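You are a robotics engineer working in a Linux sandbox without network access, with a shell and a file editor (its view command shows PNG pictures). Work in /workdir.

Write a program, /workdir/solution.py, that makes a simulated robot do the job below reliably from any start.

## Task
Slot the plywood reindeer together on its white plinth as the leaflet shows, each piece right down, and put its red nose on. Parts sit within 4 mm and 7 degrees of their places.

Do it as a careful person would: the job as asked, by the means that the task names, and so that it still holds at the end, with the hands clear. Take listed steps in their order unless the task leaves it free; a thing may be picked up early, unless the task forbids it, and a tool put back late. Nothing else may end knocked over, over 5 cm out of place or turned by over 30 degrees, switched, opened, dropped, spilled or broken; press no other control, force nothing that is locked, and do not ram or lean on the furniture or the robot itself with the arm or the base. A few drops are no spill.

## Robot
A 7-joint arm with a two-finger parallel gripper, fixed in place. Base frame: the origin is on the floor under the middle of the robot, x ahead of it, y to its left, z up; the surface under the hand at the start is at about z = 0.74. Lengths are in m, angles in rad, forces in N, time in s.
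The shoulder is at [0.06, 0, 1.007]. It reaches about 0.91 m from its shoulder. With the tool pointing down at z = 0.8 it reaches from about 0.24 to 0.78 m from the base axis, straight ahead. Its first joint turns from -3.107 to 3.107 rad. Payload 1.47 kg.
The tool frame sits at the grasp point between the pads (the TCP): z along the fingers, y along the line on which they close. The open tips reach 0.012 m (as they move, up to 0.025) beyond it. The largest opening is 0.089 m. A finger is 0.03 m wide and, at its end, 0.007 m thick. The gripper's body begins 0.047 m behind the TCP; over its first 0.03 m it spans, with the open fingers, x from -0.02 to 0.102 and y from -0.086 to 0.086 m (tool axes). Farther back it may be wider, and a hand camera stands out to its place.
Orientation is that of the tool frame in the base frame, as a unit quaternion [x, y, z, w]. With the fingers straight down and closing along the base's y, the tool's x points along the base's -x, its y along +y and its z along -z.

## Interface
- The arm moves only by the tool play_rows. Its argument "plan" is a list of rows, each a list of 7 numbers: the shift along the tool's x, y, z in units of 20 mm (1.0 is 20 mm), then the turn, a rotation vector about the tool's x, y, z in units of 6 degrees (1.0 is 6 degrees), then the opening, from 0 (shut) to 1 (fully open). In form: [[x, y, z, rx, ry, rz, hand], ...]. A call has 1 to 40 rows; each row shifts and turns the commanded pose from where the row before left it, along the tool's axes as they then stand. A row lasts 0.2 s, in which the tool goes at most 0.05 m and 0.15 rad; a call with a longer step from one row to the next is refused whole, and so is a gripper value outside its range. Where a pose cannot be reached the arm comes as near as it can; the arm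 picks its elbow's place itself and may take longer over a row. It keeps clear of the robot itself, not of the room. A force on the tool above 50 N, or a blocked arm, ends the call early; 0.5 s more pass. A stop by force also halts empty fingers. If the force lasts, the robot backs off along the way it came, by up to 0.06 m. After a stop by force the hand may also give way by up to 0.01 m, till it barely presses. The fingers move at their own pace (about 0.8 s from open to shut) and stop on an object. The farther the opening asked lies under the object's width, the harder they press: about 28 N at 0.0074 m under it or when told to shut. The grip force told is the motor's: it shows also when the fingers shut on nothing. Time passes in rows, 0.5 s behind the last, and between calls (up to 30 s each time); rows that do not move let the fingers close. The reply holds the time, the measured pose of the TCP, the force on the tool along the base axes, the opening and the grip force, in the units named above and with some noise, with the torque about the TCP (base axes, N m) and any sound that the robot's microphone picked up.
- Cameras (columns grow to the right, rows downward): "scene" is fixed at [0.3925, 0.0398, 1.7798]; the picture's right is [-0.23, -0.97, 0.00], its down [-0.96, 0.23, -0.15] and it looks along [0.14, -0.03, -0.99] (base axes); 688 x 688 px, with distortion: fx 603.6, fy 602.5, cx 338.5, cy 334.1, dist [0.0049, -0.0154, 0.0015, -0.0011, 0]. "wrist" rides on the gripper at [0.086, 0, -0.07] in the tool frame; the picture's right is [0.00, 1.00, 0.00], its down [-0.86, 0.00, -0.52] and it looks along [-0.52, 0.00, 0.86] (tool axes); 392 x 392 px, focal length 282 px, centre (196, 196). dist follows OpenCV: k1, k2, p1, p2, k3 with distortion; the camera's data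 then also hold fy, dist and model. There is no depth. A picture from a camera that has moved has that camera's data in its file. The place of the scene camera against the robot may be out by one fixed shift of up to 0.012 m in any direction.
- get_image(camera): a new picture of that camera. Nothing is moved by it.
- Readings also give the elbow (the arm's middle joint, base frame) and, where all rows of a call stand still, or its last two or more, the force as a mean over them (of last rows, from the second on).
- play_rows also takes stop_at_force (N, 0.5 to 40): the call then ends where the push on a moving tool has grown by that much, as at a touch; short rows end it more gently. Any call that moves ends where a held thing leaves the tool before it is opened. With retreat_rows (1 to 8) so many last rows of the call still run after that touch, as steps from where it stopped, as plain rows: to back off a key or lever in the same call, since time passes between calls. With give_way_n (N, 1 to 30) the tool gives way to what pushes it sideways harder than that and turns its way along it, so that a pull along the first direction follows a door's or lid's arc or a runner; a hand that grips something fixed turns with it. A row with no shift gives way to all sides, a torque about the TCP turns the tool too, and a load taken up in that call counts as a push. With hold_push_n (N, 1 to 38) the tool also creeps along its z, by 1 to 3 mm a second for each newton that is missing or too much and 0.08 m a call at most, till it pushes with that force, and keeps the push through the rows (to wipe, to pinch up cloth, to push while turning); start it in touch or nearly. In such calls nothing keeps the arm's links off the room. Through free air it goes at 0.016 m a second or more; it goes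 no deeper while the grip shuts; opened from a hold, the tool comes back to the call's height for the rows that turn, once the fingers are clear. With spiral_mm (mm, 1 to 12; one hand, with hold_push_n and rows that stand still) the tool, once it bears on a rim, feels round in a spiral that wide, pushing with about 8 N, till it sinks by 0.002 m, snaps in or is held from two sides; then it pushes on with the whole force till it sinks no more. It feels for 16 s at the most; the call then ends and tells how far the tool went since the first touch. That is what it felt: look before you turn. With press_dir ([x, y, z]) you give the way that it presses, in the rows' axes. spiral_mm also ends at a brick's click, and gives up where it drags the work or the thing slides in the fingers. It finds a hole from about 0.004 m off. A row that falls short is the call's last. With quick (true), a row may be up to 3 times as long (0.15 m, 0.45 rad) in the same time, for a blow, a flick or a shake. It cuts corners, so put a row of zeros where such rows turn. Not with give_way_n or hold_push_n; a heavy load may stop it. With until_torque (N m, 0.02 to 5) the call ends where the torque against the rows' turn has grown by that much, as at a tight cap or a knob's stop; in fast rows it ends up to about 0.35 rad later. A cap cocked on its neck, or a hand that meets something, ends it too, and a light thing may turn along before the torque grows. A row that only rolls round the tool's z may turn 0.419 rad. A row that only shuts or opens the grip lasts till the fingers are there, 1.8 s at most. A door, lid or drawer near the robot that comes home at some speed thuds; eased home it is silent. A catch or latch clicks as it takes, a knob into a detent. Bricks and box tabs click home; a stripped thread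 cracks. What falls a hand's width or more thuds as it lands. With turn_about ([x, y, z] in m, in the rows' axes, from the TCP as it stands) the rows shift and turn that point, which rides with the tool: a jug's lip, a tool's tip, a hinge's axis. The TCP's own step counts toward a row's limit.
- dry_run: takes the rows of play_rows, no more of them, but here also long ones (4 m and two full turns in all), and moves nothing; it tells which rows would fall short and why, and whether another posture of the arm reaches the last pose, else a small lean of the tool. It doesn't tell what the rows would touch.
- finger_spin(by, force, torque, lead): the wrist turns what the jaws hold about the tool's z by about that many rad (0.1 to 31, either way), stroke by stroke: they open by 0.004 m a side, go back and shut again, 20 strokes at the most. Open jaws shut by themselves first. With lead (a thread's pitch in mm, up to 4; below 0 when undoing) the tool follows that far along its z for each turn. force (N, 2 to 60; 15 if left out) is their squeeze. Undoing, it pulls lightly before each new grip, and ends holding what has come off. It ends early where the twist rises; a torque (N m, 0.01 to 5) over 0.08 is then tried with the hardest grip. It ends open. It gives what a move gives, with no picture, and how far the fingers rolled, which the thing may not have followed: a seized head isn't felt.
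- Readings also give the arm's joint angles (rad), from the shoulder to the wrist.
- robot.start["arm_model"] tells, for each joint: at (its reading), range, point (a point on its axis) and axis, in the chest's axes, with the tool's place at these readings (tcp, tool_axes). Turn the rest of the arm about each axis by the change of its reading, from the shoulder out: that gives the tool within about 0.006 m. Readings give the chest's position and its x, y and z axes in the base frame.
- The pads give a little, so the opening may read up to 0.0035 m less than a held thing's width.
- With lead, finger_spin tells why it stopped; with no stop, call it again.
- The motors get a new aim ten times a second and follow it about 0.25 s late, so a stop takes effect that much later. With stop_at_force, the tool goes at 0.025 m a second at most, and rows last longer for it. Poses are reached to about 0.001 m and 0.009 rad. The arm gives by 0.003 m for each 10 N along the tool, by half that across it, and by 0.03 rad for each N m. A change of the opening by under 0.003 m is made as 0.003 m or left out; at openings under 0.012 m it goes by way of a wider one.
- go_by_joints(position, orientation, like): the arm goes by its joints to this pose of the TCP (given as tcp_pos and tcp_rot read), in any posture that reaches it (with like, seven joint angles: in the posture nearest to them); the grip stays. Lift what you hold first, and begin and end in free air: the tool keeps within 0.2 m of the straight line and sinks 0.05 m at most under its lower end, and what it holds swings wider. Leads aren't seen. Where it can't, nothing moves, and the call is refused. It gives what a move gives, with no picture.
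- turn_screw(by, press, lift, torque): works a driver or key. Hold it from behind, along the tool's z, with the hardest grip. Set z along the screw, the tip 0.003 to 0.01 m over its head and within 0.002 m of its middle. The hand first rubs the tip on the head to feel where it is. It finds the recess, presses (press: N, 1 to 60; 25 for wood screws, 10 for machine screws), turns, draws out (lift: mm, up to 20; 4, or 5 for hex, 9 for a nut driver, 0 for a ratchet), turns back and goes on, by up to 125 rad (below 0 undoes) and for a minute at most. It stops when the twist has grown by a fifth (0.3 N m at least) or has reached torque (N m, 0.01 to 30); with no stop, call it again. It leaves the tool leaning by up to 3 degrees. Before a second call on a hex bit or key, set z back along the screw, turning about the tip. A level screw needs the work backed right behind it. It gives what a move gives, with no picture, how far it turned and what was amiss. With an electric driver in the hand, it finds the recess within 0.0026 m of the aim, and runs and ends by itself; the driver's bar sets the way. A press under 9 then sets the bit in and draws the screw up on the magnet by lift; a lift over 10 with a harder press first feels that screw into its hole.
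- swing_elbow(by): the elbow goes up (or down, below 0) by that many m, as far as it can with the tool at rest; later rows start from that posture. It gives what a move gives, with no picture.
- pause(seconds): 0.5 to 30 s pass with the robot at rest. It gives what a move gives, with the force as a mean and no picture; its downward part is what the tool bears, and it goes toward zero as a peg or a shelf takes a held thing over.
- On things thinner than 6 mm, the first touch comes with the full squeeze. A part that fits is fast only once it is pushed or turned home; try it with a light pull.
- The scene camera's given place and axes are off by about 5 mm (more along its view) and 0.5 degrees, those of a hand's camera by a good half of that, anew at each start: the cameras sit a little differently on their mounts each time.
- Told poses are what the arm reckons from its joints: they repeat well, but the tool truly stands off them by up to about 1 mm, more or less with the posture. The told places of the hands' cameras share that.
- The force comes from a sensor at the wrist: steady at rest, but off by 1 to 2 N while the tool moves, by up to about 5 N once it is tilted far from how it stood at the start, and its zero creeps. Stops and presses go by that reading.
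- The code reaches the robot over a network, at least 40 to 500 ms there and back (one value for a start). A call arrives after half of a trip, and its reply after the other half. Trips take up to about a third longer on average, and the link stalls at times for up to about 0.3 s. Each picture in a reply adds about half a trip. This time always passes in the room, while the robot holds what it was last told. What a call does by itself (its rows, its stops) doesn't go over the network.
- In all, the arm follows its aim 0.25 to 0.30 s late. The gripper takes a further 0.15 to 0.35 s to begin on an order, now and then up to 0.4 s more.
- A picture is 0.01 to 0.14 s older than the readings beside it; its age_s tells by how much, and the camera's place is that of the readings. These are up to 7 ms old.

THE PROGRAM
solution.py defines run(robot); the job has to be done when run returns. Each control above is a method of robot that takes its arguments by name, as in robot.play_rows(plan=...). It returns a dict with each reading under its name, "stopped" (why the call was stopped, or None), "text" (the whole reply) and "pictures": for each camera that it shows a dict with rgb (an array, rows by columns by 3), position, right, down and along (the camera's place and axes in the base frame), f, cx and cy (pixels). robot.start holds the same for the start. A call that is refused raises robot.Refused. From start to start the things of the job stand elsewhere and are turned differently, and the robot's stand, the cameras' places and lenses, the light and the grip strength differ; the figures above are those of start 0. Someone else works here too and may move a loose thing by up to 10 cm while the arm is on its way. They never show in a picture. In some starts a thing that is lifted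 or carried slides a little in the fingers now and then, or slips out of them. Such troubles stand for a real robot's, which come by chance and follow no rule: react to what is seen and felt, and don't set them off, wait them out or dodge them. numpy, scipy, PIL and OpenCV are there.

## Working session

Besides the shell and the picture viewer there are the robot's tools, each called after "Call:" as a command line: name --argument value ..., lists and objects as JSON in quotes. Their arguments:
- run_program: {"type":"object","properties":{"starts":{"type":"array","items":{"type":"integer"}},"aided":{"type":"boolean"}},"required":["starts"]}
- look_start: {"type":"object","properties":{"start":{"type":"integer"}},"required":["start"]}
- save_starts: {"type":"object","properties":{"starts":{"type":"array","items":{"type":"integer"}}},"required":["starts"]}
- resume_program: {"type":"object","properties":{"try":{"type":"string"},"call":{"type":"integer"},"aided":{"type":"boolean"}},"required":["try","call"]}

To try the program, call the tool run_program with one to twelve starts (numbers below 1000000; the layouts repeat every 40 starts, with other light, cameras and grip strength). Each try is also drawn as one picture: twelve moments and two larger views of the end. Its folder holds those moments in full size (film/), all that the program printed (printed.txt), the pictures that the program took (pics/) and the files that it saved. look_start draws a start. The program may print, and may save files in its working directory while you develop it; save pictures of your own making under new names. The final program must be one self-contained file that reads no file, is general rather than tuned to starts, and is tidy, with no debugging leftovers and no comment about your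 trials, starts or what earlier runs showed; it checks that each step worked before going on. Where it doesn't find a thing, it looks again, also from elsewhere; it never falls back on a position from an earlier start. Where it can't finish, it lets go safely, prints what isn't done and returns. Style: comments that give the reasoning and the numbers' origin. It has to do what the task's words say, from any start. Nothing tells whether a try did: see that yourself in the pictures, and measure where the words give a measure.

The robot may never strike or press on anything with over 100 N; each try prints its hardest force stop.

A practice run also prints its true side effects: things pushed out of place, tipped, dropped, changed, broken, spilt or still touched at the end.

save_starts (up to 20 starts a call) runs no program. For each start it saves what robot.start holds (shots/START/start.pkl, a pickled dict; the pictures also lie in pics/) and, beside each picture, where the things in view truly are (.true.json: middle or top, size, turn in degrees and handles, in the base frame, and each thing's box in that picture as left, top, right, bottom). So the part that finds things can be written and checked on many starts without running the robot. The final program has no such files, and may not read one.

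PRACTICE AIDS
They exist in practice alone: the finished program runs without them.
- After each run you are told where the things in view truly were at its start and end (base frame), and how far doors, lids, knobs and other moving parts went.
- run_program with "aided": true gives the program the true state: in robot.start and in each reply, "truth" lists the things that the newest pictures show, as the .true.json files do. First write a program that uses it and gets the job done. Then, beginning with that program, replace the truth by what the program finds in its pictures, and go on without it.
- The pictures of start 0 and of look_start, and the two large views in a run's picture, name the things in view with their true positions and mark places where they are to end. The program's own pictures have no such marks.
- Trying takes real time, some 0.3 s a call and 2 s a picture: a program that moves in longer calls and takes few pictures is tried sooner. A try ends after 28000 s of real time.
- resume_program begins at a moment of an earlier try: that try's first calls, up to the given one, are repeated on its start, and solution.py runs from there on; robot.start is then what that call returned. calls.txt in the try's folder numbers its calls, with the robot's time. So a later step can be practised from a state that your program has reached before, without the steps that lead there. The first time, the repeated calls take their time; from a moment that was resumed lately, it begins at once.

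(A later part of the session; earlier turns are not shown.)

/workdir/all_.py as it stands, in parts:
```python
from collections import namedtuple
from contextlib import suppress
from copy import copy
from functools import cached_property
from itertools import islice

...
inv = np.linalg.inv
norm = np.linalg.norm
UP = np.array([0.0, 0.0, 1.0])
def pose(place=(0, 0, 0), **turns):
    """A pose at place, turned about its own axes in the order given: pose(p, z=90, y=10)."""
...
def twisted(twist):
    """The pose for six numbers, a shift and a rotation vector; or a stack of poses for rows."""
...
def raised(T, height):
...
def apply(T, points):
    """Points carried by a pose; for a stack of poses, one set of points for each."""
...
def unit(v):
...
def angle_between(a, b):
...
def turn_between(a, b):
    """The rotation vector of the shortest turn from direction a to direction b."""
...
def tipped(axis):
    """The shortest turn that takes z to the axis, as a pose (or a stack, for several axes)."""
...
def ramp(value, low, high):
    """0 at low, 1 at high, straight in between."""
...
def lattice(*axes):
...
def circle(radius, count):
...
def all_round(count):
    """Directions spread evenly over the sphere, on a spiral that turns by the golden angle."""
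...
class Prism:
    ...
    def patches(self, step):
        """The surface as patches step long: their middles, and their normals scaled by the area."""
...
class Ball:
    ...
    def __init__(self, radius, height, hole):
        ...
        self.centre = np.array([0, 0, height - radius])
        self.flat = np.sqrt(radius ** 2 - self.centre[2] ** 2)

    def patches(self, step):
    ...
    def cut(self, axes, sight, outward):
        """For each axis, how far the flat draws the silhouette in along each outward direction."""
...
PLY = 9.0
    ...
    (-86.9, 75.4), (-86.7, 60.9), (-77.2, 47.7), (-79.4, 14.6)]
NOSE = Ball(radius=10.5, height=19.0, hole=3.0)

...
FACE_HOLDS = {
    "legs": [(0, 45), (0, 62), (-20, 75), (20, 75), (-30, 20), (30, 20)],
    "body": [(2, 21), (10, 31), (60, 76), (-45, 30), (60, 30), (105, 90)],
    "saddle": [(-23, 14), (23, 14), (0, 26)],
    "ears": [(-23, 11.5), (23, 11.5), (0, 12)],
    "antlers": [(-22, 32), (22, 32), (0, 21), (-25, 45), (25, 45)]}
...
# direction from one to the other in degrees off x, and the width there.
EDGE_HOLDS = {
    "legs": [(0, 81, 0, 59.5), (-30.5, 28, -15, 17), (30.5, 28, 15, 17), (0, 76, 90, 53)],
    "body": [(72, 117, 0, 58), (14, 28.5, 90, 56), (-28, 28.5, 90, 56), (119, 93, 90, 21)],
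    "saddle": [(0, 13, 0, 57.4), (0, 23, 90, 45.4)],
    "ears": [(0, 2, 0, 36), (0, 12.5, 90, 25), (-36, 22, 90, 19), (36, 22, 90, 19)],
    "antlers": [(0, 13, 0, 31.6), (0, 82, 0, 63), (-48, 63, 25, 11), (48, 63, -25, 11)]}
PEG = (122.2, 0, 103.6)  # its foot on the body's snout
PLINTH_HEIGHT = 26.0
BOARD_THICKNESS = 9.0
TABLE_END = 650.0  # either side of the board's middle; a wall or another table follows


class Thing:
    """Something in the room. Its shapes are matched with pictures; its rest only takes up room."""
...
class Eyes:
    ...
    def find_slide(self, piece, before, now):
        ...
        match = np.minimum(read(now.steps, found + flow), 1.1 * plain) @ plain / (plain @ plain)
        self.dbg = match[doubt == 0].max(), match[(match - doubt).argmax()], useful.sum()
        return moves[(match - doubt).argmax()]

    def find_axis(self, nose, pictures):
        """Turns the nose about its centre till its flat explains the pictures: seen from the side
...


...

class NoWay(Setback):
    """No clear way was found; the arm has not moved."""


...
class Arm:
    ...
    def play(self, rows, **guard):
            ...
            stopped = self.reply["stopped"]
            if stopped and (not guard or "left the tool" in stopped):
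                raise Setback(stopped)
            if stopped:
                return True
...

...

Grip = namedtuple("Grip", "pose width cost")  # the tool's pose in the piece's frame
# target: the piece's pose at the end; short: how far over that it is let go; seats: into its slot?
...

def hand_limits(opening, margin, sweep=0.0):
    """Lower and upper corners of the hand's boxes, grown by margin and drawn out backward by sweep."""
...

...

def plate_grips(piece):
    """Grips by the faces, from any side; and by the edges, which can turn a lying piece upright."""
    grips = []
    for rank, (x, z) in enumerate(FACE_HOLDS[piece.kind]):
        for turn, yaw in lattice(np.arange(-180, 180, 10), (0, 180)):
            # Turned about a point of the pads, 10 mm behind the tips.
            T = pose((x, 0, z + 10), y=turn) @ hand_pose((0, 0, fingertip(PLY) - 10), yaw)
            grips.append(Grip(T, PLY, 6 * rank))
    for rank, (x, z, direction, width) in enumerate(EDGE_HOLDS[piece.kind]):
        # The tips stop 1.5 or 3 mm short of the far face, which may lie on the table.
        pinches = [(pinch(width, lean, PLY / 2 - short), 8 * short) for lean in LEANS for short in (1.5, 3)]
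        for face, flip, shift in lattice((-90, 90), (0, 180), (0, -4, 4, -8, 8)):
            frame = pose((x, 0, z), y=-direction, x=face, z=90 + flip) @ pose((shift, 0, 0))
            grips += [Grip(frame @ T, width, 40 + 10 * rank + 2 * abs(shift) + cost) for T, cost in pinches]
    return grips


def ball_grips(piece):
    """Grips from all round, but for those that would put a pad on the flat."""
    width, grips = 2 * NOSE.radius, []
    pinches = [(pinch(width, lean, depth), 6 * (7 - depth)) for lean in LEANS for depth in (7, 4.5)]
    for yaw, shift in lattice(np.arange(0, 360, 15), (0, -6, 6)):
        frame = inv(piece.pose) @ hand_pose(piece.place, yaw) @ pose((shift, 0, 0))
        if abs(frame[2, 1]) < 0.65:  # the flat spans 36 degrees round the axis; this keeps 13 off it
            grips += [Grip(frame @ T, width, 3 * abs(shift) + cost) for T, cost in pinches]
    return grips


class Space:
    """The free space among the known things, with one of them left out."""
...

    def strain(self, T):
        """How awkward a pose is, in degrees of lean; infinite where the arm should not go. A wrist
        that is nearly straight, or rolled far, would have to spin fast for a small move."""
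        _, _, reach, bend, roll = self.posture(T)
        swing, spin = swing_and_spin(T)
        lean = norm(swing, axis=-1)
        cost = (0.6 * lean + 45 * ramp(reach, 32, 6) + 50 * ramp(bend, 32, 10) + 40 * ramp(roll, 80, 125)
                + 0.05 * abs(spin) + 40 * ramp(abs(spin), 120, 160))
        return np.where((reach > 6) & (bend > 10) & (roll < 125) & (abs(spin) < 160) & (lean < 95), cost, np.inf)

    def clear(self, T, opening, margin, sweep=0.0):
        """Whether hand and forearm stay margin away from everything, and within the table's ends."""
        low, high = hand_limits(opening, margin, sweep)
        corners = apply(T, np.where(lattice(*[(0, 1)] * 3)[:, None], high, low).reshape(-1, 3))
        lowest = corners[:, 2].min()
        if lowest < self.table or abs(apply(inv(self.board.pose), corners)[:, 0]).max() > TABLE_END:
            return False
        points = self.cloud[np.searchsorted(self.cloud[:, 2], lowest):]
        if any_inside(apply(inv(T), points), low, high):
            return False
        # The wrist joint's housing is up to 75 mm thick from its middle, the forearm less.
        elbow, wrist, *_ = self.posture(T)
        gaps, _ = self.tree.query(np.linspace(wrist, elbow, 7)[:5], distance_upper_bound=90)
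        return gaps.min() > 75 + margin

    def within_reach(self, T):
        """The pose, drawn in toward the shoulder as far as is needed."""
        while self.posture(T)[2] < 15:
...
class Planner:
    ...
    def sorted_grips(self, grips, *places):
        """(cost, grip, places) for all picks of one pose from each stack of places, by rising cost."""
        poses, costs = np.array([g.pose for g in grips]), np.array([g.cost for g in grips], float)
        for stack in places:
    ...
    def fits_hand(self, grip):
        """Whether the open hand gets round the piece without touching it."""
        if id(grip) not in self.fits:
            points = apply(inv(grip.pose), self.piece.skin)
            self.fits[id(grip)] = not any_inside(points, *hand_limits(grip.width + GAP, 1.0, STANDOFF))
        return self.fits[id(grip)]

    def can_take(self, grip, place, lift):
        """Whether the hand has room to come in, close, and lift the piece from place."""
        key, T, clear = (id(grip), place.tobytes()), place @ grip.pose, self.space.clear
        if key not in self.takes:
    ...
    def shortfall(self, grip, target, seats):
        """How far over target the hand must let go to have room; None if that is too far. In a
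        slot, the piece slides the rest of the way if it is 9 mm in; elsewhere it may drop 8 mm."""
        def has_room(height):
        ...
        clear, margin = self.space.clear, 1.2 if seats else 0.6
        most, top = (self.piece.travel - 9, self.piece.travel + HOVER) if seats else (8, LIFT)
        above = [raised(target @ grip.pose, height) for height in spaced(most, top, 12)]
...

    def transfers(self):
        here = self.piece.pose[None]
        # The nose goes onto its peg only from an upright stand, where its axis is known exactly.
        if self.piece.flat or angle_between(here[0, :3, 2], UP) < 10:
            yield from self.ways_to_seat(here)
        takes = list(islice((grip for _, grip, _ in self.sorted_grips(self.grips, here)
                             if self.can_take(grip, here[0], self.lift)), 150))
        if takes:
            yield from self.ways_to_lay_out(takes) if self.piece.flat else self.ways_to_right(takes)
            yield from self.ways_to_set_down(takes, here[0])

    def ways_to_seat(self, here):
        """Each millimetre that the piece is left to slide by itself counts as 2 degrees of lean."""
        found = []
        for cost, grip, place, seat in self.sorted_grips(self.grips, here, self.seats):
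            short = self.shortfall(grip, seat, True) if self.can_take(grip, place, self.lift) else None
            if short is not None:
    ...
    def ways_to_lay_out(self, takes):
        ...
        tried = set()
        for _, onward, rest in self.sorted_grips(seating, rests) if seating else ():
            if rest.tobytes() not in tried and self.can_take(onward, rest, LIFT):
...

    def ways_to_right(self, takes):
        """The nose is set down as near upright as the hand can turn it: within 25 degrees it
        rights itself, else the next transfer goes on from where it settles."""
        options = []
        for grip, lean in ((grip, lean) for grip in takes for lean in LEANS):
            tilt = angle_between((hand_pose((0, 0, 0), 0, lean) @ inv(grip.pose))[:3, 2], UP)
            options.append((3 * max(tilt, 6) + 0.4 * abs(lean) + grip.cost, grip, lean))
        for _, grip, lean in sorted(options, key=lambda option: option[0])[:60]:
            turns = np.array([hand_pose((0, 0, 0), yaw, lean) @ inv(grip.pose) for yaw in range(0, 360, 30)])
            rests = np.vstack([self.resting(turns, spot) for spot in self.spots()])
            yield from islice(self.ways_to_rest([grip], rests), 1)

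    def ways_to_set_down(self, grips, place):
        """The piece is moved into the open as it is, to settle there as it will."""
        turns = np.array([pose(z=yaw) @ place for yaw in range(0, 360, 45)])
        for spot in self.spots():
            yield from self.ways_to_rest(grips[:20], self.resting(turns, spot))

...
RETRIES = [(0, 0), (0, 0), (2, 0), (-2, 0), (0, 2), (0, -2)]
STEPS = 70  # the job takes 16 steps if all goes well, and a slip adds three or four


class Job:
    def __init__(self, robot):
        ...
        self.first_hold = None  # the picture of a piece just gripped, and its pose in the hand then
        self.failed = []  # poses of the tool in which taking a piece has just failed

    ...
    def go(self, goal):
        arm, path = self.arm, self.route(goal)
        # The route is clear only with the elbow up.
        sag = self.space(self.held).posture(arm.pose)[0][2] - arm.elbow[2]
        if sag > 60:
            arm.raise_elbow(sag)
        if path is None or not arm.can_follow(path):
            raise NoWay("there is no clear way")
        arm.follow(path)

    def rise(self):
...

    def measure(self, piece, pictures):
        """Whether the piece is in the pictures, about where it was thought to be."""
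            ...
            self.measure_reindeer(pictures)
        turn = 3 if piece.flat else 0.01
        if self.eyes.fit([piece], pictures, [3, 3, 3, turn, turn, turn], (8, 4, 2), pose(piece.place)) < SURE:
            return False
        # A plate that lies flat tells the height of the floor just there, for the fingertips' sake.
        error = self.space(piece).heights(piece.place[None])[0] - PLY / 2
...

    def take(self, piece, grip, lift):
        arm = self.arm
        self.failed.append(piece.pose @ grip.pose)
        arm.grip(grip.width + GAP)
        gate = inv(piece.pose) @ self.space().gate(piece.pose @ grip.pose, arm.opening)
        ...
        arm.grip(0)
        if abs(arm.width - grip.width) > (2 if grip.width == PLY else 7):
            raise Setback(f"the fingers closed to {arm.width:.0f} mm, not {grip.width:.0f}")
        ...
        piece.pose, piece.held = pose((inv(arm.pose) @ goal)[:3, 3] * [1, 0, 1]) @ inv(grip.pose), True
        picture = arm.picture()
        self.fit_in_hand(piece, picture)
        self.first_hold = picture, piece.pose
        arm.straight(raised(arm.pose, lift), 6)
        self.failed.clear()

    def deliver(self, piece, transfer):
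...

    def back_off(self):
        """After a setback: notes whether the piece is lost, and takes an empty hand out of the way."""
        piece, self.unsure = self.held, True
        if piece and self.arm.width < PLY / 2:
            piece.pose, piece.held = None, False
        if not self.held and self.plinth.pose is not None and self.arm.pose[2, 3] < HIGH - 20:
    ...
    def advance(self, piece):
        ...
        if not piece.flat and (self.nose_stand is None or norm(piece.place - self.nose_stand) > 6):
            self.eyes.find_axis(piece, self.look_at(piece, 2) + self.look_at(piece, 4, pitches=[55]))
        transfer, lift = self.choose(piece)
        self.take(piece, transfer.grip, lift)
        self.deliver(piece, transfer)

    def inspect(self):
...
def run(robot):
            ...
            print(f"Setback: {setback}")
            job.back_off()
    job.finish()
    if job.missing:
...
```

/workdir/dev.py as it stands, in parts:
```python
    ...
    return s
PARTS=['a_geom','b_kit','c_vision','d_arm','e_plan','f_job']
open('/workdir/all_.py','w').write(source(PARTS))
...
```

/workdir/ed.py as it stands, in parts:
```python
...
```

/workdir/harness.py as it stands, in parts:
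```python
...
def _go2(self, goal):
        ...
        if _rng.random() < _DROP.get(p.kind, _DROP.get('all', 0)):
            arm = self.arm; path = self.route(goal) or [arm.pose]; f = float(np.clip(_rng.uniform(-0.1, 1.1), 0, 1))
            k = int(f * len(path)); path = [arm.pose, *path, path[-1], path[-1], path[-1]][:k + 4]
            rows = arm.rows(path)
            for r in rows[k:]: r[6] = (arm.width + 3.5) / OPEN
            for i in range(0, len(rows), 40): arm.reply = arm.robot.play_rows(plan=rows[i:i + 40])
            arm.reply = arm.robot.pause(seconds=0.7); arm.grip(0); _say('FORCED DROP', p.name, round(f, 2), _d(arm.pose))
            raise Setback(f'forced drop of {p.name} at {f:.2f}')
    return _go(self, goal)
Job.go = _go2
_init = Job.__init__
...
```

```bash
cd /workdir && cat > e1.py <<'EOF'
from ed import *
between_marks('b_kit','EDGE_HOLDS = {','PEG =','''EDGE_HOLDS = {
    "legs": [(0, 81, 0, 59.5), (-28, 37, -15, 17), (28, 37, 15, 17), (0, 76, 90, 53),
             (-34, 9, 0, 16), (34, 9, 0, 16)],
    "body": [(72, 117, 0, 58), (14, 28.5, 90, 56), (-28, 28.5, 90, 56), (119, 93, 90, 21),
             (-42, 30, 45, 75), (109, 105, -45, 54)],
    "saddle": [(0, 13, 0, 57.4), (0, 23, 90, 45.4), (-2, 17, 30, 62), (2, 17, -30, 62)],
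    "ears": [(0, 12.5, 90, 25), (0, 2, 0, 36), (-26, 21, 75, 17), (26, 21, -75, 17)],
    "antlers": [(0, 13, 0, 31.6), (0, 82, 0, 63), (0, 38, 90, 76), (-29, 66, 20, 44), (29, 66, -20, 44),
                (-32, 68, 60, 47), (32, 68, -60, 47), (-48, 63, 25, 11), (48, 63, -25, 11)]}
# Where the nose's centre lies on the pads: beside their middle, and behind their tips. Only with
# the nose near a corner can the hand lean far without the pads touching the table.
BALL_HOLDS = [(0, 7), (0, 5.5), (-5, 5.5), (5, 5.5), (-10, 5), (10, 5)]
''')
between_marks('c_vision','    def find_axis(',None,'''    def flat_score(self, nose, picture, axes):
        """For each axis, how well a flat across it explains the nose's outline. The outline's
        middle and size are fitted anew for each axis, since the flat has biased them."""
        points, pixels, normals, rim = self.visible_edges(nose, picture)
        offset, trust = self.find_edges(picture, nose.colour, pixels, normals, rim, 6)
        sight = self.eye(picture) - nose.place
        offset = offset + NOSE.cut(axes, unit(sight), unit(points - NOSE.centre)) * picture.f / norm(sight)
        terms, miss = np.c_[normals, np.ones(len(rim))], offset - np.median(offset, 1)[:, None]
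        for _ in range(3):
            weighted = (trust / (1 + miss ** 2))[:, None] * terms.T
            amounts = np.linalg.solve(weighted @ terms + 0.1 * np.eye(3), weighted @ offset[..., None])
            miss = offset - (terms @ amounts)[..., 0]
        return -np.log1p((miss / 0.5) ** 2) @ trust

    def hole_score(self, nose, picture, axes):
        """For each axis, how much darker the place of the hole is than the smooth shading of the
        ball would make it. A hole is at least a third darker; a fifth counts as nothing."""
        def in_sight(normals):
            points = nose.place + NOSE.radius * normals
            return ~self.hidden(picture.tool, points, [*self.others(nose), picture.fingers])

        def terms(normals):
            return np.c_[normals, normals[:, 2] ** 2, np.ones(len(normals))]

        red, sight = np.log(picture.rgb[..., 0] + 10), unit(self.eye(picture) - nose.place)
        front = all_round(600)
        front = front[(front @ sight > 0.35) & in_sight(front)]
        if len(front) < 20:
            return 0
        light = read(red, self.project(picture, nose.place + NOSE.radius * front[None]))[0]
        weight = np.ones(len(front))
        for _ in range(5):  # highlights and the hole itself get ever less weight
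            shading = np.linalg.lstsq(terms(front) * weight[:, None], light * weight, rcond=None)[0]
            weight = 1 / (1 + ((terms(front) @ shading - light) / 0.08) ** 2)
        holes = apply(tipped(axes), np.vstack([circle(NOSE.hole, 10), circle(NOSE.hole / 2, 5)]) - NOSE.centre)
        dark = (terms(-axes) @ shading)[:, None] - read(red, self.project(picture, nose.place + holes))
        return (np.clip(dark, -0.1, 0.6).mean(1) - 0.2) * np.maximum(-axes @ sight - 0.1, 0) * in_sight(-axes)

    def find_axis(self, nose, pictures):
        """Turns the nose about its centre till it explains the pictures: seen from the side its
        flat cuts the round outline, and from the front its hole is dark. On a level floor it
        stands on the flat, which spans 36 degrees round the axis, or leans by more than that."""
        axes = all_round(1500)
        axes = np.vstack([UP, axes[angle_between(axes, UP) > 36]])
        centre, score = nose.place, np.zeros(len(axes))
        for picture in pictures:
            nose.pose = pose(centre - NOSE.centre)
            if self.fit([nose], [picture], [1.5, 1.5, 1.5, 0.01, 0.01, 0.01], (4, 2, 2)) > 0.3:
                # A plain flat scores about 20 and a plain hole 0.3; this weighs them alike.
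                score += self.flat_score(nose, picture, axes) + 60 * self.hole_score(nose, picture, axes)
        nose.pose = pose(centre) @ tipped(axes[score.argmax()]) @ pose(-NOSE.centre)
''')
sub('c_vision',"        self.dbg = match[doubt == 0].max(), match[(match - doubt).argmax()], useful.sum()\n","")
sub('b_kit',"hole=3.0)","hole=3.5)")
sub('b_kit',"        self.flat = np.sqrt(radius ** 2 - self.centre[2] ** 2)\n","") if False else None
sub('a_geom',"        self.flat = np.sqrt(radius ** 2 - self.centre[2] ** 2)\n","")
EOF
python3 e1.py; grep -n "NOSE.flat\|\.hole" src/*.py; cat > t23.py <<'EOF'
from dev import *
from t20 import cases
e=[]
for r,ids,t in cases(sys.argv[1:]):
    j=r.world(ids[0]); n=j.by['nose']; j.eyes.find_axis(n,[r.pic(i) for i in ids]); e.append((int(t),int(angle_between(n.pose[:3,2],UP))))
print(sorted(e))
EOF
python3 t23.py 030_start6
```

```text
src/a_geom.py:237:        self.radius, self.hole = radius, hole
src/c_vision.py:402:        holes = apply(tipped(axes), np.vstack([circle(NOSE.hole, 10), circle(NOSE.hole / 2, 5)]) - NOSE.centre)
src/c_vision.py:417:                score += self.flat_score(nose, picture, axes) + 60 * self.hole_score(nose, picture, axes)
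[(0, 0), (0, 0), (0, 0), (0, 0), (56, 36), (56, 38), (56, 38), (56, 41), (56, 48), (56, 50), (56, 52), (56, 54), (56, 57), (88, 0), (88, 85), (88, 85), (88, 85), (88, 87), (88, 87), (88, 88), (88, 88), (88, 90), (88, 90), (88, 92), (88, 96), (124, 119), (124, 122), (124, 129), (126, 133), (128, 124), (128, 126), (128, 136), (146, 139), (146, 143), (146, 143), (146, 144), (146, 147), (146, 147), (146, 149), (146, 150), (146, 150)]
```

```bash
cd /workdir && cat > e2.py <<'EOF'
from ed import *
sub('c_vision','''        flat cuts the round outline, and from the front its hole is dark. On a level floor it
        stands on the flat, which spans 36 degrees round the axis, or leans by more than that."""''','''        flat cuts the round outline, and from the front its hole is dark. On a level floor it
        either stands on the flat, which spans 36 degrees round the axis, or leans well beyond it."""''')
sub('c_vision',"angle_between(axes, UP) > 36]","angle_between(axes, UP) > 45]")
between_marks('e_plan','def plate_grips(','class Space','''@cache
def plate_grips(piece):
    """Grips by the faces, from any side; and by the edges, which can turn a lying piece upright."""
    # Each face grip is turned about a point of the pads, 10 mm behind the tips.
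    hands = [pose(y=turn) @ hand_pose((0, 0, fingertip(PLY) - 10), yaw)
             for turn, yaw in lattice(np.arange(-180, 180, 10), (0, 180))]
    holds = [(pose((x, 0, z + 10)), 6 * rank) for rank, (x, z) in enumerate(FACE_HOLDS[piece.kind])]
    holds += [(pose((x, 0, z)), 80) for x, y, z in piece.patches[0][::2] if y < 0]  # at need, anywhere
    grips = [Grip(frame @ T, PLY, cost) for frame, cost in holds for T in hands]
    for rank, (x, z, direction, width) in enumerate(EDGE_HOLDS[piece.kind]):
        # The tips stop 1.5 or 3 mm short of the far face, which may lie on the table.
        pinches = [(pinch(width, lean, PLY / 2 - short), 8 * short) for lean in LEANS for short in (1.5, 3)]
        for face, flip, shift in lattice((-90, 90), (0, 180), (0, -4, 4, -8, 8)):
            frame = pose((x, 0, z), y=-direction, x=face, z=90 + flip) @ pose((shift, 0, 0))
            grips += [Grip(frame @ T, width, 40 + 10 * rank + 2 * abs(shift) + cost) for T, cost in pinches]
    return grips


def ball_grips(piece):
    """Grips from all round, but for those that would put a pad on the flat: it spans 36 degrees
    round the axis, and the closing line keeps 50 off that."""
    width = 2 * NOSE.radius
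    holds = [(pose((x, 0, depth - fingertip(width))), 1.5 * abs(x) + 6 * (7 - depth)) for x, depth in BALL_HOLDS]
    frames = [inv(piece.pose) @ hand_pose(piece.place, *angles) for angles in lattice(np.arange(0, 360, 15), LEANS)]
    return [Grip(frame @ T, width, cost) for frame in frames if abs(frame[2, 1]) < 0.64 for T, cost in holds]


''')
sub('a_geom','from functools import cached_property','from functools import cache, cached_property')
between_marks('e_plan','    def strain(','    def within_reach','''    def strain(self, T):
        """How awkward a pose is, in degrees of lean; infinite where the arm should not go: nearly
        stretched out or folded up, or with a wrist that is nearly straight or rolled far, and
        would have to spin fast for a small move."""
        _, _, reach, bend, roll = self.posture(T)
        swing, spin = swing_and_spin(T)
        # For each measure: where it begins to matter, its limit, and the cost there.
        measures = [(reach, 32, 6, 45), (reach, 440, 510, 45), (bend, 32, 10, 50), (roll, 70, 110, 40),
                    (abs(spin), 120, 160, 40), (norm(swing, axis=-1), 0, 80, 48)]
        shares = [(ramp(value, easy, limit), cost) for value, easy, limit, cost in measures]
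        return 0.05 * abs(spin) + sum(np.where(share < 1, share * cost, np.inf) for share, cost in shares)

    def clear(self, T, opening, margin, sweep=0.0):
        """Whether hand and forearm stay margin away from everything, and within the table's ends."""
        low, high = hand_limits(opening, margin, sweep)
        corners = apply(T, np.where(lattice(*[(0, 1)] * 3)[:, None], high, low).reshape(-1, 3))
        lowest = corners[:, 2].min()
        if lowest < self.table or abs(apply(inv(self.board.pose), corners)[:, 0]).max() > TABLE_END:
            return False
        points = self.cloud[np.searchsorted(self.cloud[:, 2], lowest):]
        if any_inside(apply(inv(T), points), low, high):
            return False
        # The wrist joint's housing is up to 75 mm thick from its middle, the forearm less.
        elbow, wrist, *_ = self.posture(T)
        return self.gap(np.linspace(wrist, elbow, 7)[:5], 110) > 75 + margin

''')
sub('e_plan','''        takes = list(islice((grip for _, grip, _ in self.sorted_grips(self.grips, here)
                             if self.can_take(grip, here[0], self.lift)), 150))
''','''        takes = [grip for _, grip, _ in self.sorted_grips(self.grips, here) if self.can_take(grip, here[0], self.lift)]
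''')
between_marks('e_plan','    def ways_to_right(','    def ways_to_set_down','''    def ways_to_right(self, takes):
        """The nose is set down as near upright as the hand can turn it: within 30 degrees it
        rights itself, else the next transfer goes on from where it settles."""
        options = []
        for grip, lean in product(takes, LEANS):
            hand = hand_pose((0, 0, 0), 0, lean)
            turn = hand @ inv(grip.pose)
            pads = apply(hand, [(x, 0, fingertip(grip.width)) for x in (-15, 15)])
            if pads[:, 2].min() > apply(turn, self.piece.skin)[:, 2].min() + 1:
                effort = self.space.strain(self.piece.pose @ grip.pose) + 0.6 * abs(lean) + grip.cost
                options.append((3 * max(angle_between(turn[:3, 2], UP), 8) + effort, grip, turn))
        for _, grip, turn in sorted(options, key=lambda option: option[0])[:60]:
            turns = np.array([pose(z=yaw) @ turn for yaw in range(0, 360, 30)])
            rests = np.vstack([self.resting(turns, spot) for spot in self.spots()])
            yield from islice(self.ways_to_rest([grip], rests), 1)

''')
sub('a_geom','from itertools import islice','from itertools import islice, product')
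sub('e_plan','''        slot, the piece slides the rest of the way if it is 9 mm in; elsewhere it may drop 8 mm."""''','''        slot, the piece slides the rest of the way if it is 9 mm in. Elsewhere a plate may drop
        8 mm; the nose would roll away."""''')
sub('e_plan',"if seats else (8, LIFT)","if seats else (8 * self.piece.flat, LIFT)")
sub('e_plan',"            yield from self.ways_to_lay_out(takes) if self.piece.flat else self.ways_to_right(takes)","            yield from self.ways_to_lay_out(takes[:150]) if self.piece.flat else self.ways_to_right(takes)")
# arm
sub('d_arm','''class NoWay(Setback):''','''class Slipped(Setback):
    """What the hand held has left it."""


class NoWay(Setback):''')
sub('d_arm','''            if stopped and (not guard or "left the tool" in stopped):
                raise Setback(stopped)
''','''            if stopped and "left the tool" in stopped:
                raise Slipped("the piece slipped out of the fingers")
            if stopped and not guard:
                raise Setback(stopped)
''')
# job
sub('f_job','''STEPS = 70  # the job takes 16 steps if all goes well, and a slip adds three or four
''','''STEPS = 80  # the job takes 16 steps if all goes well, and a slip adds two to five
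PATIENCE = 6  # so many setbacks without a piece being lifted, and there is nothing left to try
''')
sub('f_job','''        self.failed = []  #''','''        self.setbacks = 0  # since a piece was last lifted
        self.failed = []  #''')
sub('f_job','''        arm, path = self.arm, self.route(goal)
        # The route is clear only with the elbow up.
        sag = self.space(self.held).posture(arm.pose)[0][2] - arm.elbow[2]
        if sag > 60:
            arm.raise_elbow(sag)
        if path is None or not arm.can_follow(path):
            raise NoWay("there is no clear way")
        arm.follow(path)
''','''        path = self.route(goal)
        if path is None or not self.arm.can_follow(path):
            raise NoWay("there is no clear way")
        self.arm.follow(path)
        # Ways are planned with the elbow up, but the arm picks its place by itself.
        sag = self.space(self.held).posture(goal)[0][2] - self.arm.elbow[2]
        if sag > 60:
            self.arm.raise_elbow(sag)
''')
sub('f_job','''        arm.straight(raised(arm.pose, lift), 6)
        self.failed.clear()
''','''        arm.straight(raised(arm.pose, lift), 6)
        self.setbacks, self.failed = 0, []
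''')
sub('f_job','''    def back_off(self):
        """After a setback: notes whether the piece is lost, and takes an empty hand out of the way."""
        piece, self.unsure = self.held, True
        if piece and self.arm.width < PLY / 2:
''','''    def back_off(self, setback):
        """Notes whether the piece is lost, and takes an empty hand out of the way."""
        piece, self.unsure = self.held, True
        self.setbacks += 1
        if piece and (isinstance(setback, Slipped) or self.arm.width < PLY / 2):
''')
sub('f_job','''            job.back_off()
''','''            job.back_off(setback)
            if job.setbacks == PATIENCE:
                break
''')
sub('f_job',"self.look_at(piece, 4, pitches=[55]))","self.look_at(piece, 4, pitches=(55, 68)))")
sub('f_job','''        # A plate that lies flat tells''','''        # A piece that fell may have jostled its neighbours.
        for other in self.missing:
            if other is not piece and other.pose is not None and norm(other.place - piece.place) < 100:
                before = other.pose
                if not self.refine(other, pictures):
                    other.pose = before
        # A plate that lies flat tells''')
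sub('f_job','''        turn = 3 if piece.flat else 0.01
        if self.eyes.fit([piece], pictures, [3, 3, 3, turn, turn, turn], (8, 4, 2), pose(piece.place)) < SURE:
            return False
''','''        if not self.refine(piece, pictures):
            return False
''')
sub('f_job','''    def measure(self, piece, pictures):''','''    def refine(self, piece, pictures):
        turn = 3 if piece.flat else 0.01
        return self.eyes.fit([piece], pictures, [3, 3, 3, turn, turn, turn], (8, 4, 2), pose(piece.place)) > SURE

    def measure(self, piece, pictures):''')
sub('harness.py',"raise Setback(f'forced drop","raise Slipped(f'forced drop")
EOF
python3 e2.py && time python3 fake.py 2>&1 | cut -c1-220
```

```text
front legs SEAT w9.0 c0 tip[-0.  0. 45.] | tcp[567. 175. 819.] spin-17 lean0^ to180 (184, 44, 0) -> tcp[ 582. -135.  833.] spin13 lean0^ to180 (180, 46, 0) short 0.0 tilt0 0.1 (18, 884) 0.1
hind legs SEAT w9.0 c0 tip[-0.  0. 45.] | tcp[567. 235. 819.] spin-23 lean0^ to180 (162, 46, 0) -> tcp[582. -45. 833.] spin4 lean0^ to180 (195, 45, 0) short 0.0 tilt0 0.1 (17, 884) 0.1
body SEAT w9.0 c0 tip[ 2.  0. 21.] | tcp[697. 182. 795.] spin75 lean0^ to-90 (61, 57, 0) -> tcp[582. -92. 867.] spin99 lean0^ to-90 (182, 50, 0) short 0.0 tilt0 0.1 (20, 950) 0.1
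saddle SEAT w9.0 c0 tip[-21.   0.  14.] | tcp[ 541. -345.  788.] spin33 lean10^ to0 (165, 33, 10) -> tcp[556. -82. 880.] spin8 lean10^ to0 (249, 36, 2) short 0.0 tilt0 0.1 (23, 1016) 0.1
ears SEAT w9.0 c0 tip[-23.   0.  12.] | tcp[ 544. -410.  785.] spin37 lean0^ to180 (90, 51, 0) -> tcp[ 559. -150.  961.] spin15 lean0^ to180 (160, 64, 0) short 0.0 tilt0 0.1 (22, 1023) 0.0
antlers SEAT w9.0 c0 tip[-22.   0.  32.] | tcp[ 545. -280.  806.] spin27 lean0^ to180 (162, 45, 0) -> tcp[ 560. -175.  978.] spin17 lean0^ to180 (145, 67, 0) short 0.0 tilt0 0.1 (18, 1043) 0.1
nose SEAT w21.0 c0 tip[-0.  0.  2.] | tcp[ 687. -315.  783.] spin-5 lean0^ to150 (22, 65, 0) -> tcp[ 582. -212.  951.] spin-70 lean0^ to90 (125, 65, 0) short 0.0 tilt0 0.2 (21, 1002) 0.0
front legs SEAT w9.0 c0 tip[-0.  0. 45.] | tcp[567. 275. 819.] spin-26 lean0^ to180 (144, 48, 0) -> tcp[582. -35. 833.] spin3 lean0^ to180 (195, 45, 0) short 0.0 tilt0 0.1 (18, 884) 0.1
hind legs SEAT w9.0 c0 tip[-0.  0. 45.] | tcp[567. 335. 819.] spin-31 lean0^ to180 (114, 52, 0) -> tcp[582.  55. 833.] spin-5 lean0^ to180 (194, 45, 0) short 0.0 tilt0 0.1 (17, 884) 0.1
body SEAT w9.0 c0 tip[ 2.  0. 21.] | tcp[697. 282. 795.] spin68 lean0^ to-90 (27, 65, 0) -> tcp[582.   8. 867.] spin89 lean0^ to-90 (190, 50, 0) short 0.0 tilt0 0.1 (20, 950) 0.1
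saddle SEAT w9.0 c6 tip[21.  0. 14.] | tcp[ 593. -245.  788.] spin22 lean10v to180 (97, 61, 4) -> tcp[608.  18. 880.] spin-2 lean10v to180 (117, 69, 0) short 0.0 tilt0 0.1 (23, 1016) 0.1
ears SEAT w9.0 c0 tip[-23.   0.  12.] | tcp[ 544. -310.  785.] spin30 lean0^ to180 (149, 44, 0) -> tcp[559. -50. 961.] spin5 lean0^ to180 (178, 63, 0) short 0.0 tilt0 0.1 (22, 1023) 0.0
antlers SEAT w9.0 c0 tip[-22.   0.  32.] | tcp[ 545. -180.  806.] spin18 lean0^ to180 (205, 41, 0) -> tcp[560. -75. 978.] spin8 lean0^ to180 (167, 66, 0) short 0.0 tilt0 0.1 (18, 1043) 0.1
nose SEAT w21.0 c0 tip[-0.  0.  2.] | tcp[ 687. -215.  783.] spin2 lean0^ to165 (61, 56, 0) -> tcp[ 582. -112.  951.] spin-79 lean0^ to90 (152, 63, 0) short 0.0 tilt0 0.2 (23, 1002) 0.0
front legs SEAT w9.0 c0 tip[-0.  0. 45.] | tcp[567. 375. 819.] spin-33 lean0^ to180 (91, 55, 0) -> tcp[582.  65. 833.] spin-6 lean0^ to180 (193, 45, 0) short 0.0 tilt0 0.1 (18, 884) 0.1
hind legs SEAT w9.0 c0 tip[-0.  0. 45.] | tcp[567. 435. 819.] spin-37 lean0^ to180 (54, 61, 0) -> tcp[582. 155. 833.] spin-15 lean0^ to180 (174, 47, 0) short 0.0 tilt0 0.1 (17, 884) 0.1
body SEAT w9.0 c12 tip[57.  0. 77.] | tcp[697. 319. 849.] spin65 lean20^ to90 (40, 59, 21) -> tcp[582.  45. 921.] spin86 lean20^ to90 (174, 60, 23) short 0.0 tilt0 0.1 (20, 1004) 0.1
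saddle SEAT w9.0 c6 tip[21.  0. 14.] | tcp[ 593. -145.  788.] spin14 lean10v to180 (129, 57, 2) -> tcp[608. 118. 880.] spin-11 lean10v to180 (106, 70, 2) short 0.0 tilt0 0.1 (23, 1016) 0.1
ears SEAT w9.0 c0 tip[-23.   0.  12.] | tcp[ 544. -210.  785.] spin21 lean0^ to180 (196, 39, 0) -> tcp[559.  50. 961.] spin-5 lean0^ to180 (178, 63, 0) short 0.0 tilt0 0.1 (22, 1023) 0.0
antlers SEAT w9.0 c0 tip[-22.   0.  32.] | tcp[545. -80. 806.] spin8 lean0^ to180 (230, 39, 0) -> tcp[560.  25. 978.] spin-3 lean0^ to180 (171, 65, 0) short 0.0 tilt0 0.1 (18, 1043) 0.1
nose SEAT w21.0 c0 tip[-0.  0.  2.] | tcp[ 687. -115.  783.] spin-5 lean0^ to165 (87, 52, 0) -> tcp[582. -12. 951.] spin-89 lean0^ to90 (163, 62, 0) short 0.0 tilt0 0.2 (23, 1002) 0.0
front legs SEAT w9.0 c0 tip[-0.  0. 45.] | tcp[617. 325. 819.] spin-28 lean0^ to180 (77, 57, 0) -> tcp[632.  15. 833.] spin-1 lean0^ to180 (147, 49, 0) short 0.0 tilt0 0.1 (18, 884) 0.1
hind legs SEAT w9.0 c0 tip[-0.  0. 45.] | tcp[617. 385. 819.] spin-32 lean0^ to180 (45, 63, 0) -> tcp[632. 105. 833.] spin-9 lean0^ to180 (138, 50, 0) short 0.0 tilt0 0.1 (17, 884) 0.1
body SEAT w9.0 c12 tip[55.  0. 77.] | tcp[747. 267. 848.] spin70 lean30^ to90 (19, 65, 32) -> tcp[632.  -7. 920.] spin91 lean30^ to90 (116, 70, 31) short 0.0 tilt0 0.1 (20, 1003) 0.1
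saddle SEAT w9.0 c6 tip[21.  0. 14.] | tcp[ 643. -195.  788.] spin17 lean10v to180 (67, 66, 3) -> tcp[658.  68. 880.] spin-6 lean10v to180 (65, 76, 1) short 0.0 tilt0 0.1 (23, 1016) 0.1
ears SEAT w9.0 c0 tip[-23.   0.  12.] | tcp[ 594. -260.  785.] spin24 lean0^ to180 (130, 46, 0) -> tcp[609.  -0. 961.] spin0 lean0^ to180 (135, 66, 0) short 0.0 tilt0 0.1 (22, 1023) 0.0
antlers SEAT w9.0 c0 tip[-22.   0.  32.] | tcp[ 595. -130.  806.] spin12 lean0^ to180 (172, 44, 0) -> tcp[610. -25. 978.] spin2 lean0^ to180 (126, 68, 0) short 0.0 tilt0 0.1 (18, 1043) 0.1
nose SEAT w21.0 c0 tip[-0.  0.  2.] | tcp[ 737. -165.  783.] spin-2 lean0^ to165 (27, 63, 0) -> tcp[632. -62. 951.] spin-84 lean0^ to90 (114, 66, 0) short 0.0 tilt0 0.2 (23, 1002) 0.0
real	0m5.159s
user	0m5.242s
sys	0m0.114s
```

```bash
cd /workdir && grep -E "look_at\((ears)" runs/030_start1/log.txt | tail -1; grep -E "look_at\((antlers)" runs/030_start4/log.txt | tail -1; cat > t24.py <<'EOF'
from fake import *
name,pn=sys.argv[1:3]; r=Rec(name)
l=[l for l in open(f'runs/{name}/log.txt') if f'look_at({pn}, 2)' in l][int(sys.argv[3]) if len(sys.argv)>3 else -1]
ids=[int(x) for x in re.findall(r'#(\d+)',l)]; j=r.world(ids[0]); p=j.by[pn]; ps=[r.pic(i) for i in ids]
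print(j.measure(p,ps),p.place,angle_between(p.pose[:3,2],UP))
sheet([overlay(j.eyes,q,j.pieces,2) for q in ps],2)
t0=time.time(); pl=Planner(p,j.space(p)); print('lift',pl.lift)
for tr in islice(pl.transfers(),4): print(tell(p,tr,pl),round(time.time()-t0,1))
print('takes',sum(pl.takes.values()),len(pl.takes),time.time()-t0)
try: print(tell(p,j.choose(p)[0],pl),time.time()-t0)
except Setback as e: print(e)
EOF
python3 t24.py 030_start4 antlers; python3 t24.py 030_start1 ears
```

```text
1966.3 c1156  look_at(ears, 2) -> [#292 #293]  
1810.8 c1770  look_at(antlers, 2) -> [#290 #291]  
True [187.42 -85.43 745.78] 90.10683586393121
lift 25
SEAT w63 c62 tip[-0. 10. 72.] | tcp[191. -45. 766.] spin-82 lean60^ to-96 (446, 63, 40) -> tcp[ 581.  -45. 1012.] spin-86 lean30v to90 (120, 82, 28) short 0.0 tilt0 0.1
SEAT w63 c62 tip[-0. 10. 72.] | tcp[191. -45. 766.] spin-82 lean60^ to-96 (446, 63, 40) -> tcp[ 581.   -5. 1011.] spin90 lean30v to-90 (133, 78, 30) short 0.0 tilt0 0.1
SEAT w63 c70 tip[-0. 10. 76.] | tcp[192. -41. 766.] spin-83 lean60^ to-96 (444, 63, 39) -> tcp[ 581.  -45. 1016.] spin-86 lean30v to90 (118, 82, 28) short 0.0 tilt0 0.1
SEAT w63 c70 tip[-0. 10. 76.] | tcp[192. -41. 766.] spin-83 lean60^ to-96 (444, 63, 39) -> tcp[ 581.   -5. 1015.] spin90 lean30v to-90 (131, 79, 30) short 0.0 tilt0 0.1
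takes 2 2 0.11373257637023926
SEAT w63 c62 tip[-0. 10. 72.] | tcp[191. -45. 766.] spin-82 lean60^ to-96 (446, 63, 40) -> tcp[ 581.  -45. 1012.] spin-86 lean30v to90 (120, 82, 28) short 0.0 tilt0 0.25217270851135254
True [ 570.81 -247.87  782.11] 139.25225914371853
lift 10
takes 0 481 1.0363337993621826
there is no room to take the ears
```

View /workdir/m.png

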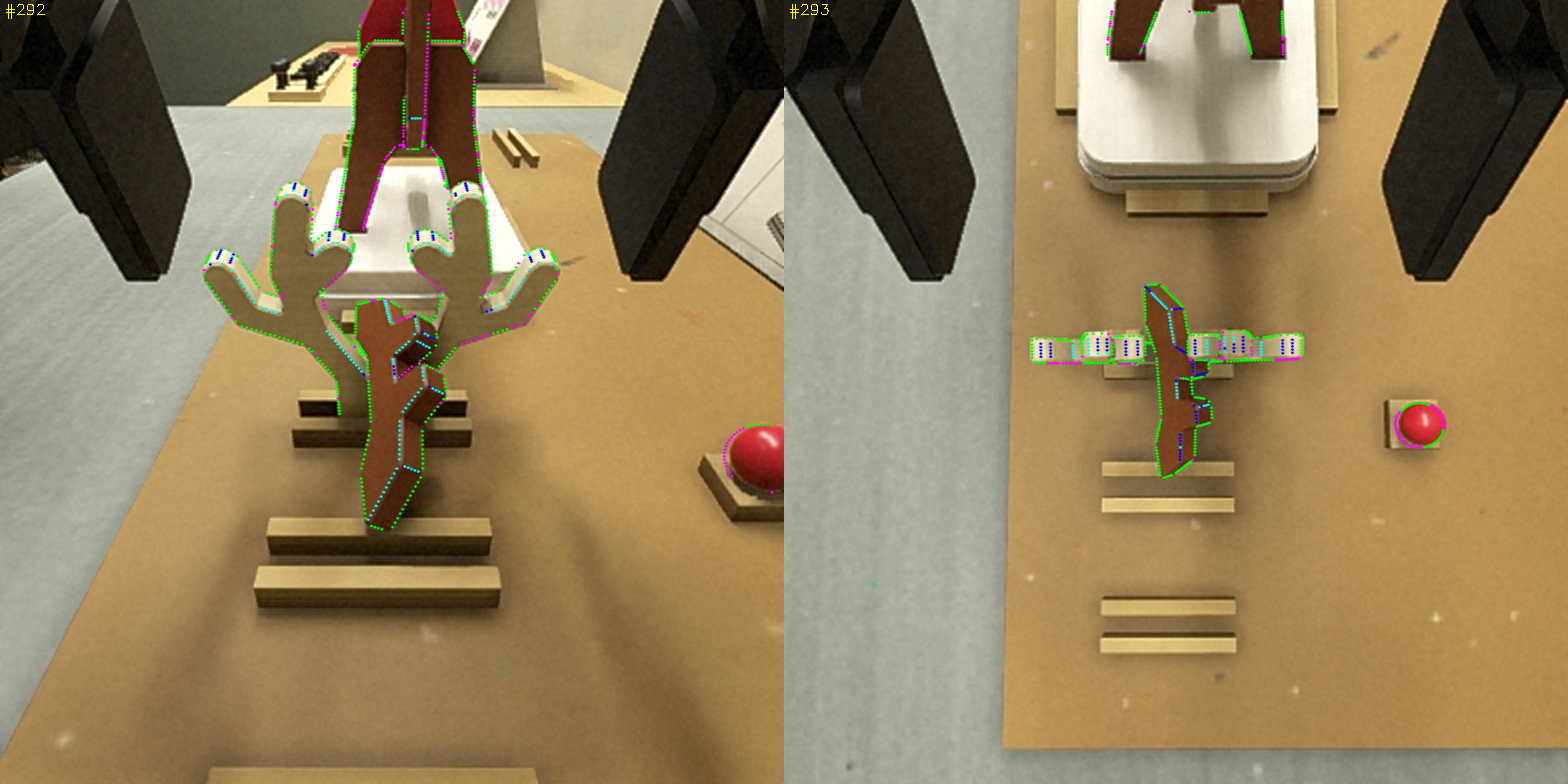

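```bash
cd /workdir && cat >> t24.py <<'EOF'
from collections import Counter
c=Counter(); S=pl.space
for g in pl.grips:
    T=p.pose@g.pose
    if not pl.fits_hand(g): continue
    k=(g.width==PLY,bool(S.strain(T)<np.inf),S.clear(T,g.width,.6),S.clear(T,g.width+GAP,.6),S.clear(T,g.width+GAP,.6,STANDOFF),S.clear(raised(T,pl.lift),g.width,1.0),bool(S.strain(T@pose((0,0,-STANDOFF)))<np.inf))
    c[k]+=1
    if k[2] and k[3] and c[k]<4: print(k,desc(T),np.round(S.posture(T)[2:]),apply(g.pose,[0,0,fingertip(g.width)]))
for k in sorted(c): print(np.array(k,int),c[k])
print(p.pose)
EOF
python3 t24.py 030_start1 ears
```

```text
True [ 570.81 -247.87  782.11] 139.25225914371853
lift 10
takes 0 481 1.1139132976531982
there is no room to take the ears
(True, False, True, True, True, True, False) tcp[ 580. -272.  784.] spin125 lean41^ to165 [-37. 119.   7.] [-23.    0.   31.5]
(True, False, True, True, True, True, False) tcp[ 580. -272.  784.] spin-55 lean41v to165 [-37. 119.   7.] [-23.    0.   31.5]
(True, False, True, True, True, True, False) tcp[ 580. -274.  783.] spin122 lean46^ to152 [-62. 123.   0.] [-21.26   0.    31.35]
[0 0 0 0 0 0 0] 637
[0 0 0 0 0 1 0] 30
[0 1 0 0 0 0 0] 6
[0 1 0 0 0 0 1] 184
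[0 1 0 0 0 1 1] 18
[0 1 1 0 0 1 1] 1
[1 0 0 0 0 0 0] 847
[1 0 0 0 0 1 0] 31
[1 0 1 0 0 1 0] 1
[1 0 1 1 1 1 0] 29
[1 1 0 0 0 0 0] 31
[1 1 0 0 0 0 1] 240
[1 1 0 0 0 1 0] 1
[[  -0.07    0.77   -0.63  582.08]
 [   0.96    0.23    0.17 -250.96]
 [   0.27   -0.59   -0.76  795.61]
 [   0.      0.      0.      1.  ]]
```

```bash
cd /workdir && cat > e3.py <<'EOF'
from ed import *
sub('a_geom','from functools import','from dataclasses import dataclass\nfrom functools import')
sub('a_geom','from collections import namedtuple\n','')
between_marks('e_plan','Grip = namedtuple','def hand_limits','''
@dataclass(eq=False)
class Grip:
    pose: np.ndarray  # the tool's, in the piece's frame
    width: float
    cost: float  # all costs are counted in degrees of lean that would be as unwelcome


@dataclass
class Transfer:
    grip: Grip
    target: np.ndarray  # the piece's pose at the end
    short: float  # how far over that it is let go
    seats: bool  # whether the target is its seat


''')
between_marks('e_plan','def ball_grips(','class Space','''def ball_grips(piece):
    """Grips from all round. A pad on the flat, which spans 36 degrees round the axis, would turn
    the nose in the fingers; so the closing line should keep 50 degrees off the axis."""
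    width, grips = 2 * NOSE.radius, []
    for yaw, lean in lattice(np.arange(0, 360, 15), LEANS):
        frame = inv(piece.pose) @ hand_pose(piece.place, yaw, lean)
        on_flat = abs(frame[2, 1]) > np.cos(np.radians(50))
        grips += [Grip(frame @ pose((x, 0, depth - fingertip(width))), width,
                       1.5 * abs(x) + 6 * (7 - depth) + 200 * on_flat) for x, depth in BALL_HOLDS]
    return grips


def rough_grips(piece):
    """For a plate that is caught in an odd attitude: the hand comes from above and closes on any
    part that it can get round. The pads then turn the plate in line with them."""
    points, grips = apply(piece.pose, piece.patches[0][::3]), []
    for point, (yaw, lean) in product(points, lattice(np.arange(0, 360, 20), (0, -25, 25))):
        T = inv(piece.pose) @ hand_pose(point, yaw, lean) @ pose((0, 0, 4 - fingertip(PLY)))
        x, y, z = apply(inv(T), piece.skin).T
        y = y[(abs(x) < 16) & (z < fingertip(PLY))]
        if PLY < np.ptp(y) < 35:
            lever = norm((point - piece.place)[:2])
            grips.append(Grip(T @ pose((0, (y.min() + y.max()) / 2, 0)), np.ptp(y), 2 * np.ptp(y) + 0.5 * lever))
    return grips


''')
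sub('e_plan','''        if id(grip) not in self.fits:
            points = apply(inv(grip.pose), self.piece.skin)
            self.fits[id(grip)] = not any_inside(points, *hand_limits(grip.width + GAP, 1.0, STANDOFF))
        return self.fits[id(grip)]
''','''        if grip not in self.fits:
            points = apply(inv(grip.pose), self.piece.skin)
            self.fits[grip] = not any_inside(points, *hand_limits(grip.width + GAP, 1.0, STANDOFF))
        return self.fits[grip]
''')
sub('e_plan','(id(grip), place.tobytes())','(grip, place.tobytes())')
between_marks('e_plan','    def transfers(self):','    def ways_to_seat','''    def transfers(self):
        def usable(grips):
            return [grip for _, grip, _ in self.sorted_grips(grips, here[None])
                    if self.can_take(grip, here, self.lift)]

        here = self.piece.pose
        # The nose goes onto its peg only from an upright stand, where its axis is known exactly.
        if self.piece.flat or angle_between(here[:3, 2], UP) < 10:
            yield from self.ways_to_seat(here[None])
        takes = usable(self.grips)
        yield from self.ways_to_lay_out(takes[:150]) if self.piece.flat else self.ways_to_right(takes)
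        yield from self.ways_to_set_down(takes, here)
        if self.piece.flat:
            yield from self.ways_to_set_down(usable(rough_grips(self.piece)), here)

''')
sub('e_plan','''        poses, costs = np.array([g.pose''','''        if not grips:
            return
        poses, costs = np.array([g.pose''')
sub('e_plan',"self.sorted_grips(seating, rests) if seating else ():","self.sorted_grips(seating, rests) if takes else ():")
sub('f_job','''    def take(self, piece, grip, lift):
        arm = self.arm
''','''    def take(self, piece, grip, lift):
        """Grips the piece and lifts it. Gives whether it sits in the fingers as planned."""
        arm = self.arm
''')
between_marks('f_job','        if abs(arm.width - grip.width) > (2 if','        picture = arm.picture()\n        self.fit_in_hand(piece, picture)\n        self.first','''        play = 2 if grip.width == PLY else 6
        if not PLY - 2 < arm.width < grip.width + play:
            raise Setback(f"the fingers closed to {arm.width:.0f} mm, not {grip.width:.0f}")
        # The pads draw the piece into their middle, and turn a plate's faces in line with them.
        piece.pose, piece.held = pose((inv(arm.pose) @ goal)[:3, 3] * [1, 0, 1]) @ inv(grip.pose), True
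        if piece.flat and arm.width < PLY + 1:
            pads, normal = pose((0, 0, fingertip(PLY) - 5)), piece.pose[:3, 1]
            turn = turn_between(normal, np.array([0, np.copysign(1, normal[1]), 0]))
            piece.pose = pads @ twisted([0, 0, 0, *turn]) @ inv(pads) @ piece.pose
            piece.pose[1, 3] = 0
''')
sub('f_job','''        self.setbacks, self.failed = 0, []
''','''        self.setbacks, self.failed = 0, []
        return arm.width > grip.width - play
''')
sub('f_job','''        self.take(piece, transfer.grip, lift)
        self.deliver(piece, transfer)
''','''        if self.take(piece, transfer.grip, lift):
            self.deliver(piece, transfer)
''')
EOF
python3 e3.py && sed -i '/^from collections import Counter/,$d' t24.py && python3 t24.py 030_start1 ears
```

```text
True [ 570.81 -247.87  782.11] 139.25225914371853
lift 10
rest w20.947907602607486 c52 tip[-20.   3.  14.] | tcp[ 577. -267.  803.] spin-55 lean0^ to123 (141, 47, 0) -> tcp[ 420. -199.  786.] spin-10 lean0^ to-170 (312, 30, 0) short 0.0 tilt139 2.7
rest w20.947907602607486 c52 tip[-20.   3.  14.] | tcp[ 577. -267.  803.] spin-55 lean0^ to123 (141, 47, 0) -> tcp[ 421. -184.  786.] spin34 lean0^ to-133 (318, 29, 0) short 0.0 tilt139 2.7
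rest w20.947907602607486 c52 tip[-20.   3.  14.] | tcp[ 577. -267.  803.] spin-55 lean0^ to123 (141, 47, 0) -> tcp[ 408. -209.  786.] spin-53 lean0^ to123 (317, 30, 0) short 0.0 tilt139 2.7
rest w19.69879284977537 c44 tip[-7.  2. 10.] | tcp[ 576. -266.  807.] spin-75 lean25v to80 (100, 65, 24) -> tcp[ 420. -185.  790.] spin14 lean25v to170 (211, 64, 6) short 0.0 tilt139 2.8
takes 61 1140 2.750532388687134
there is no room to take the ears
```

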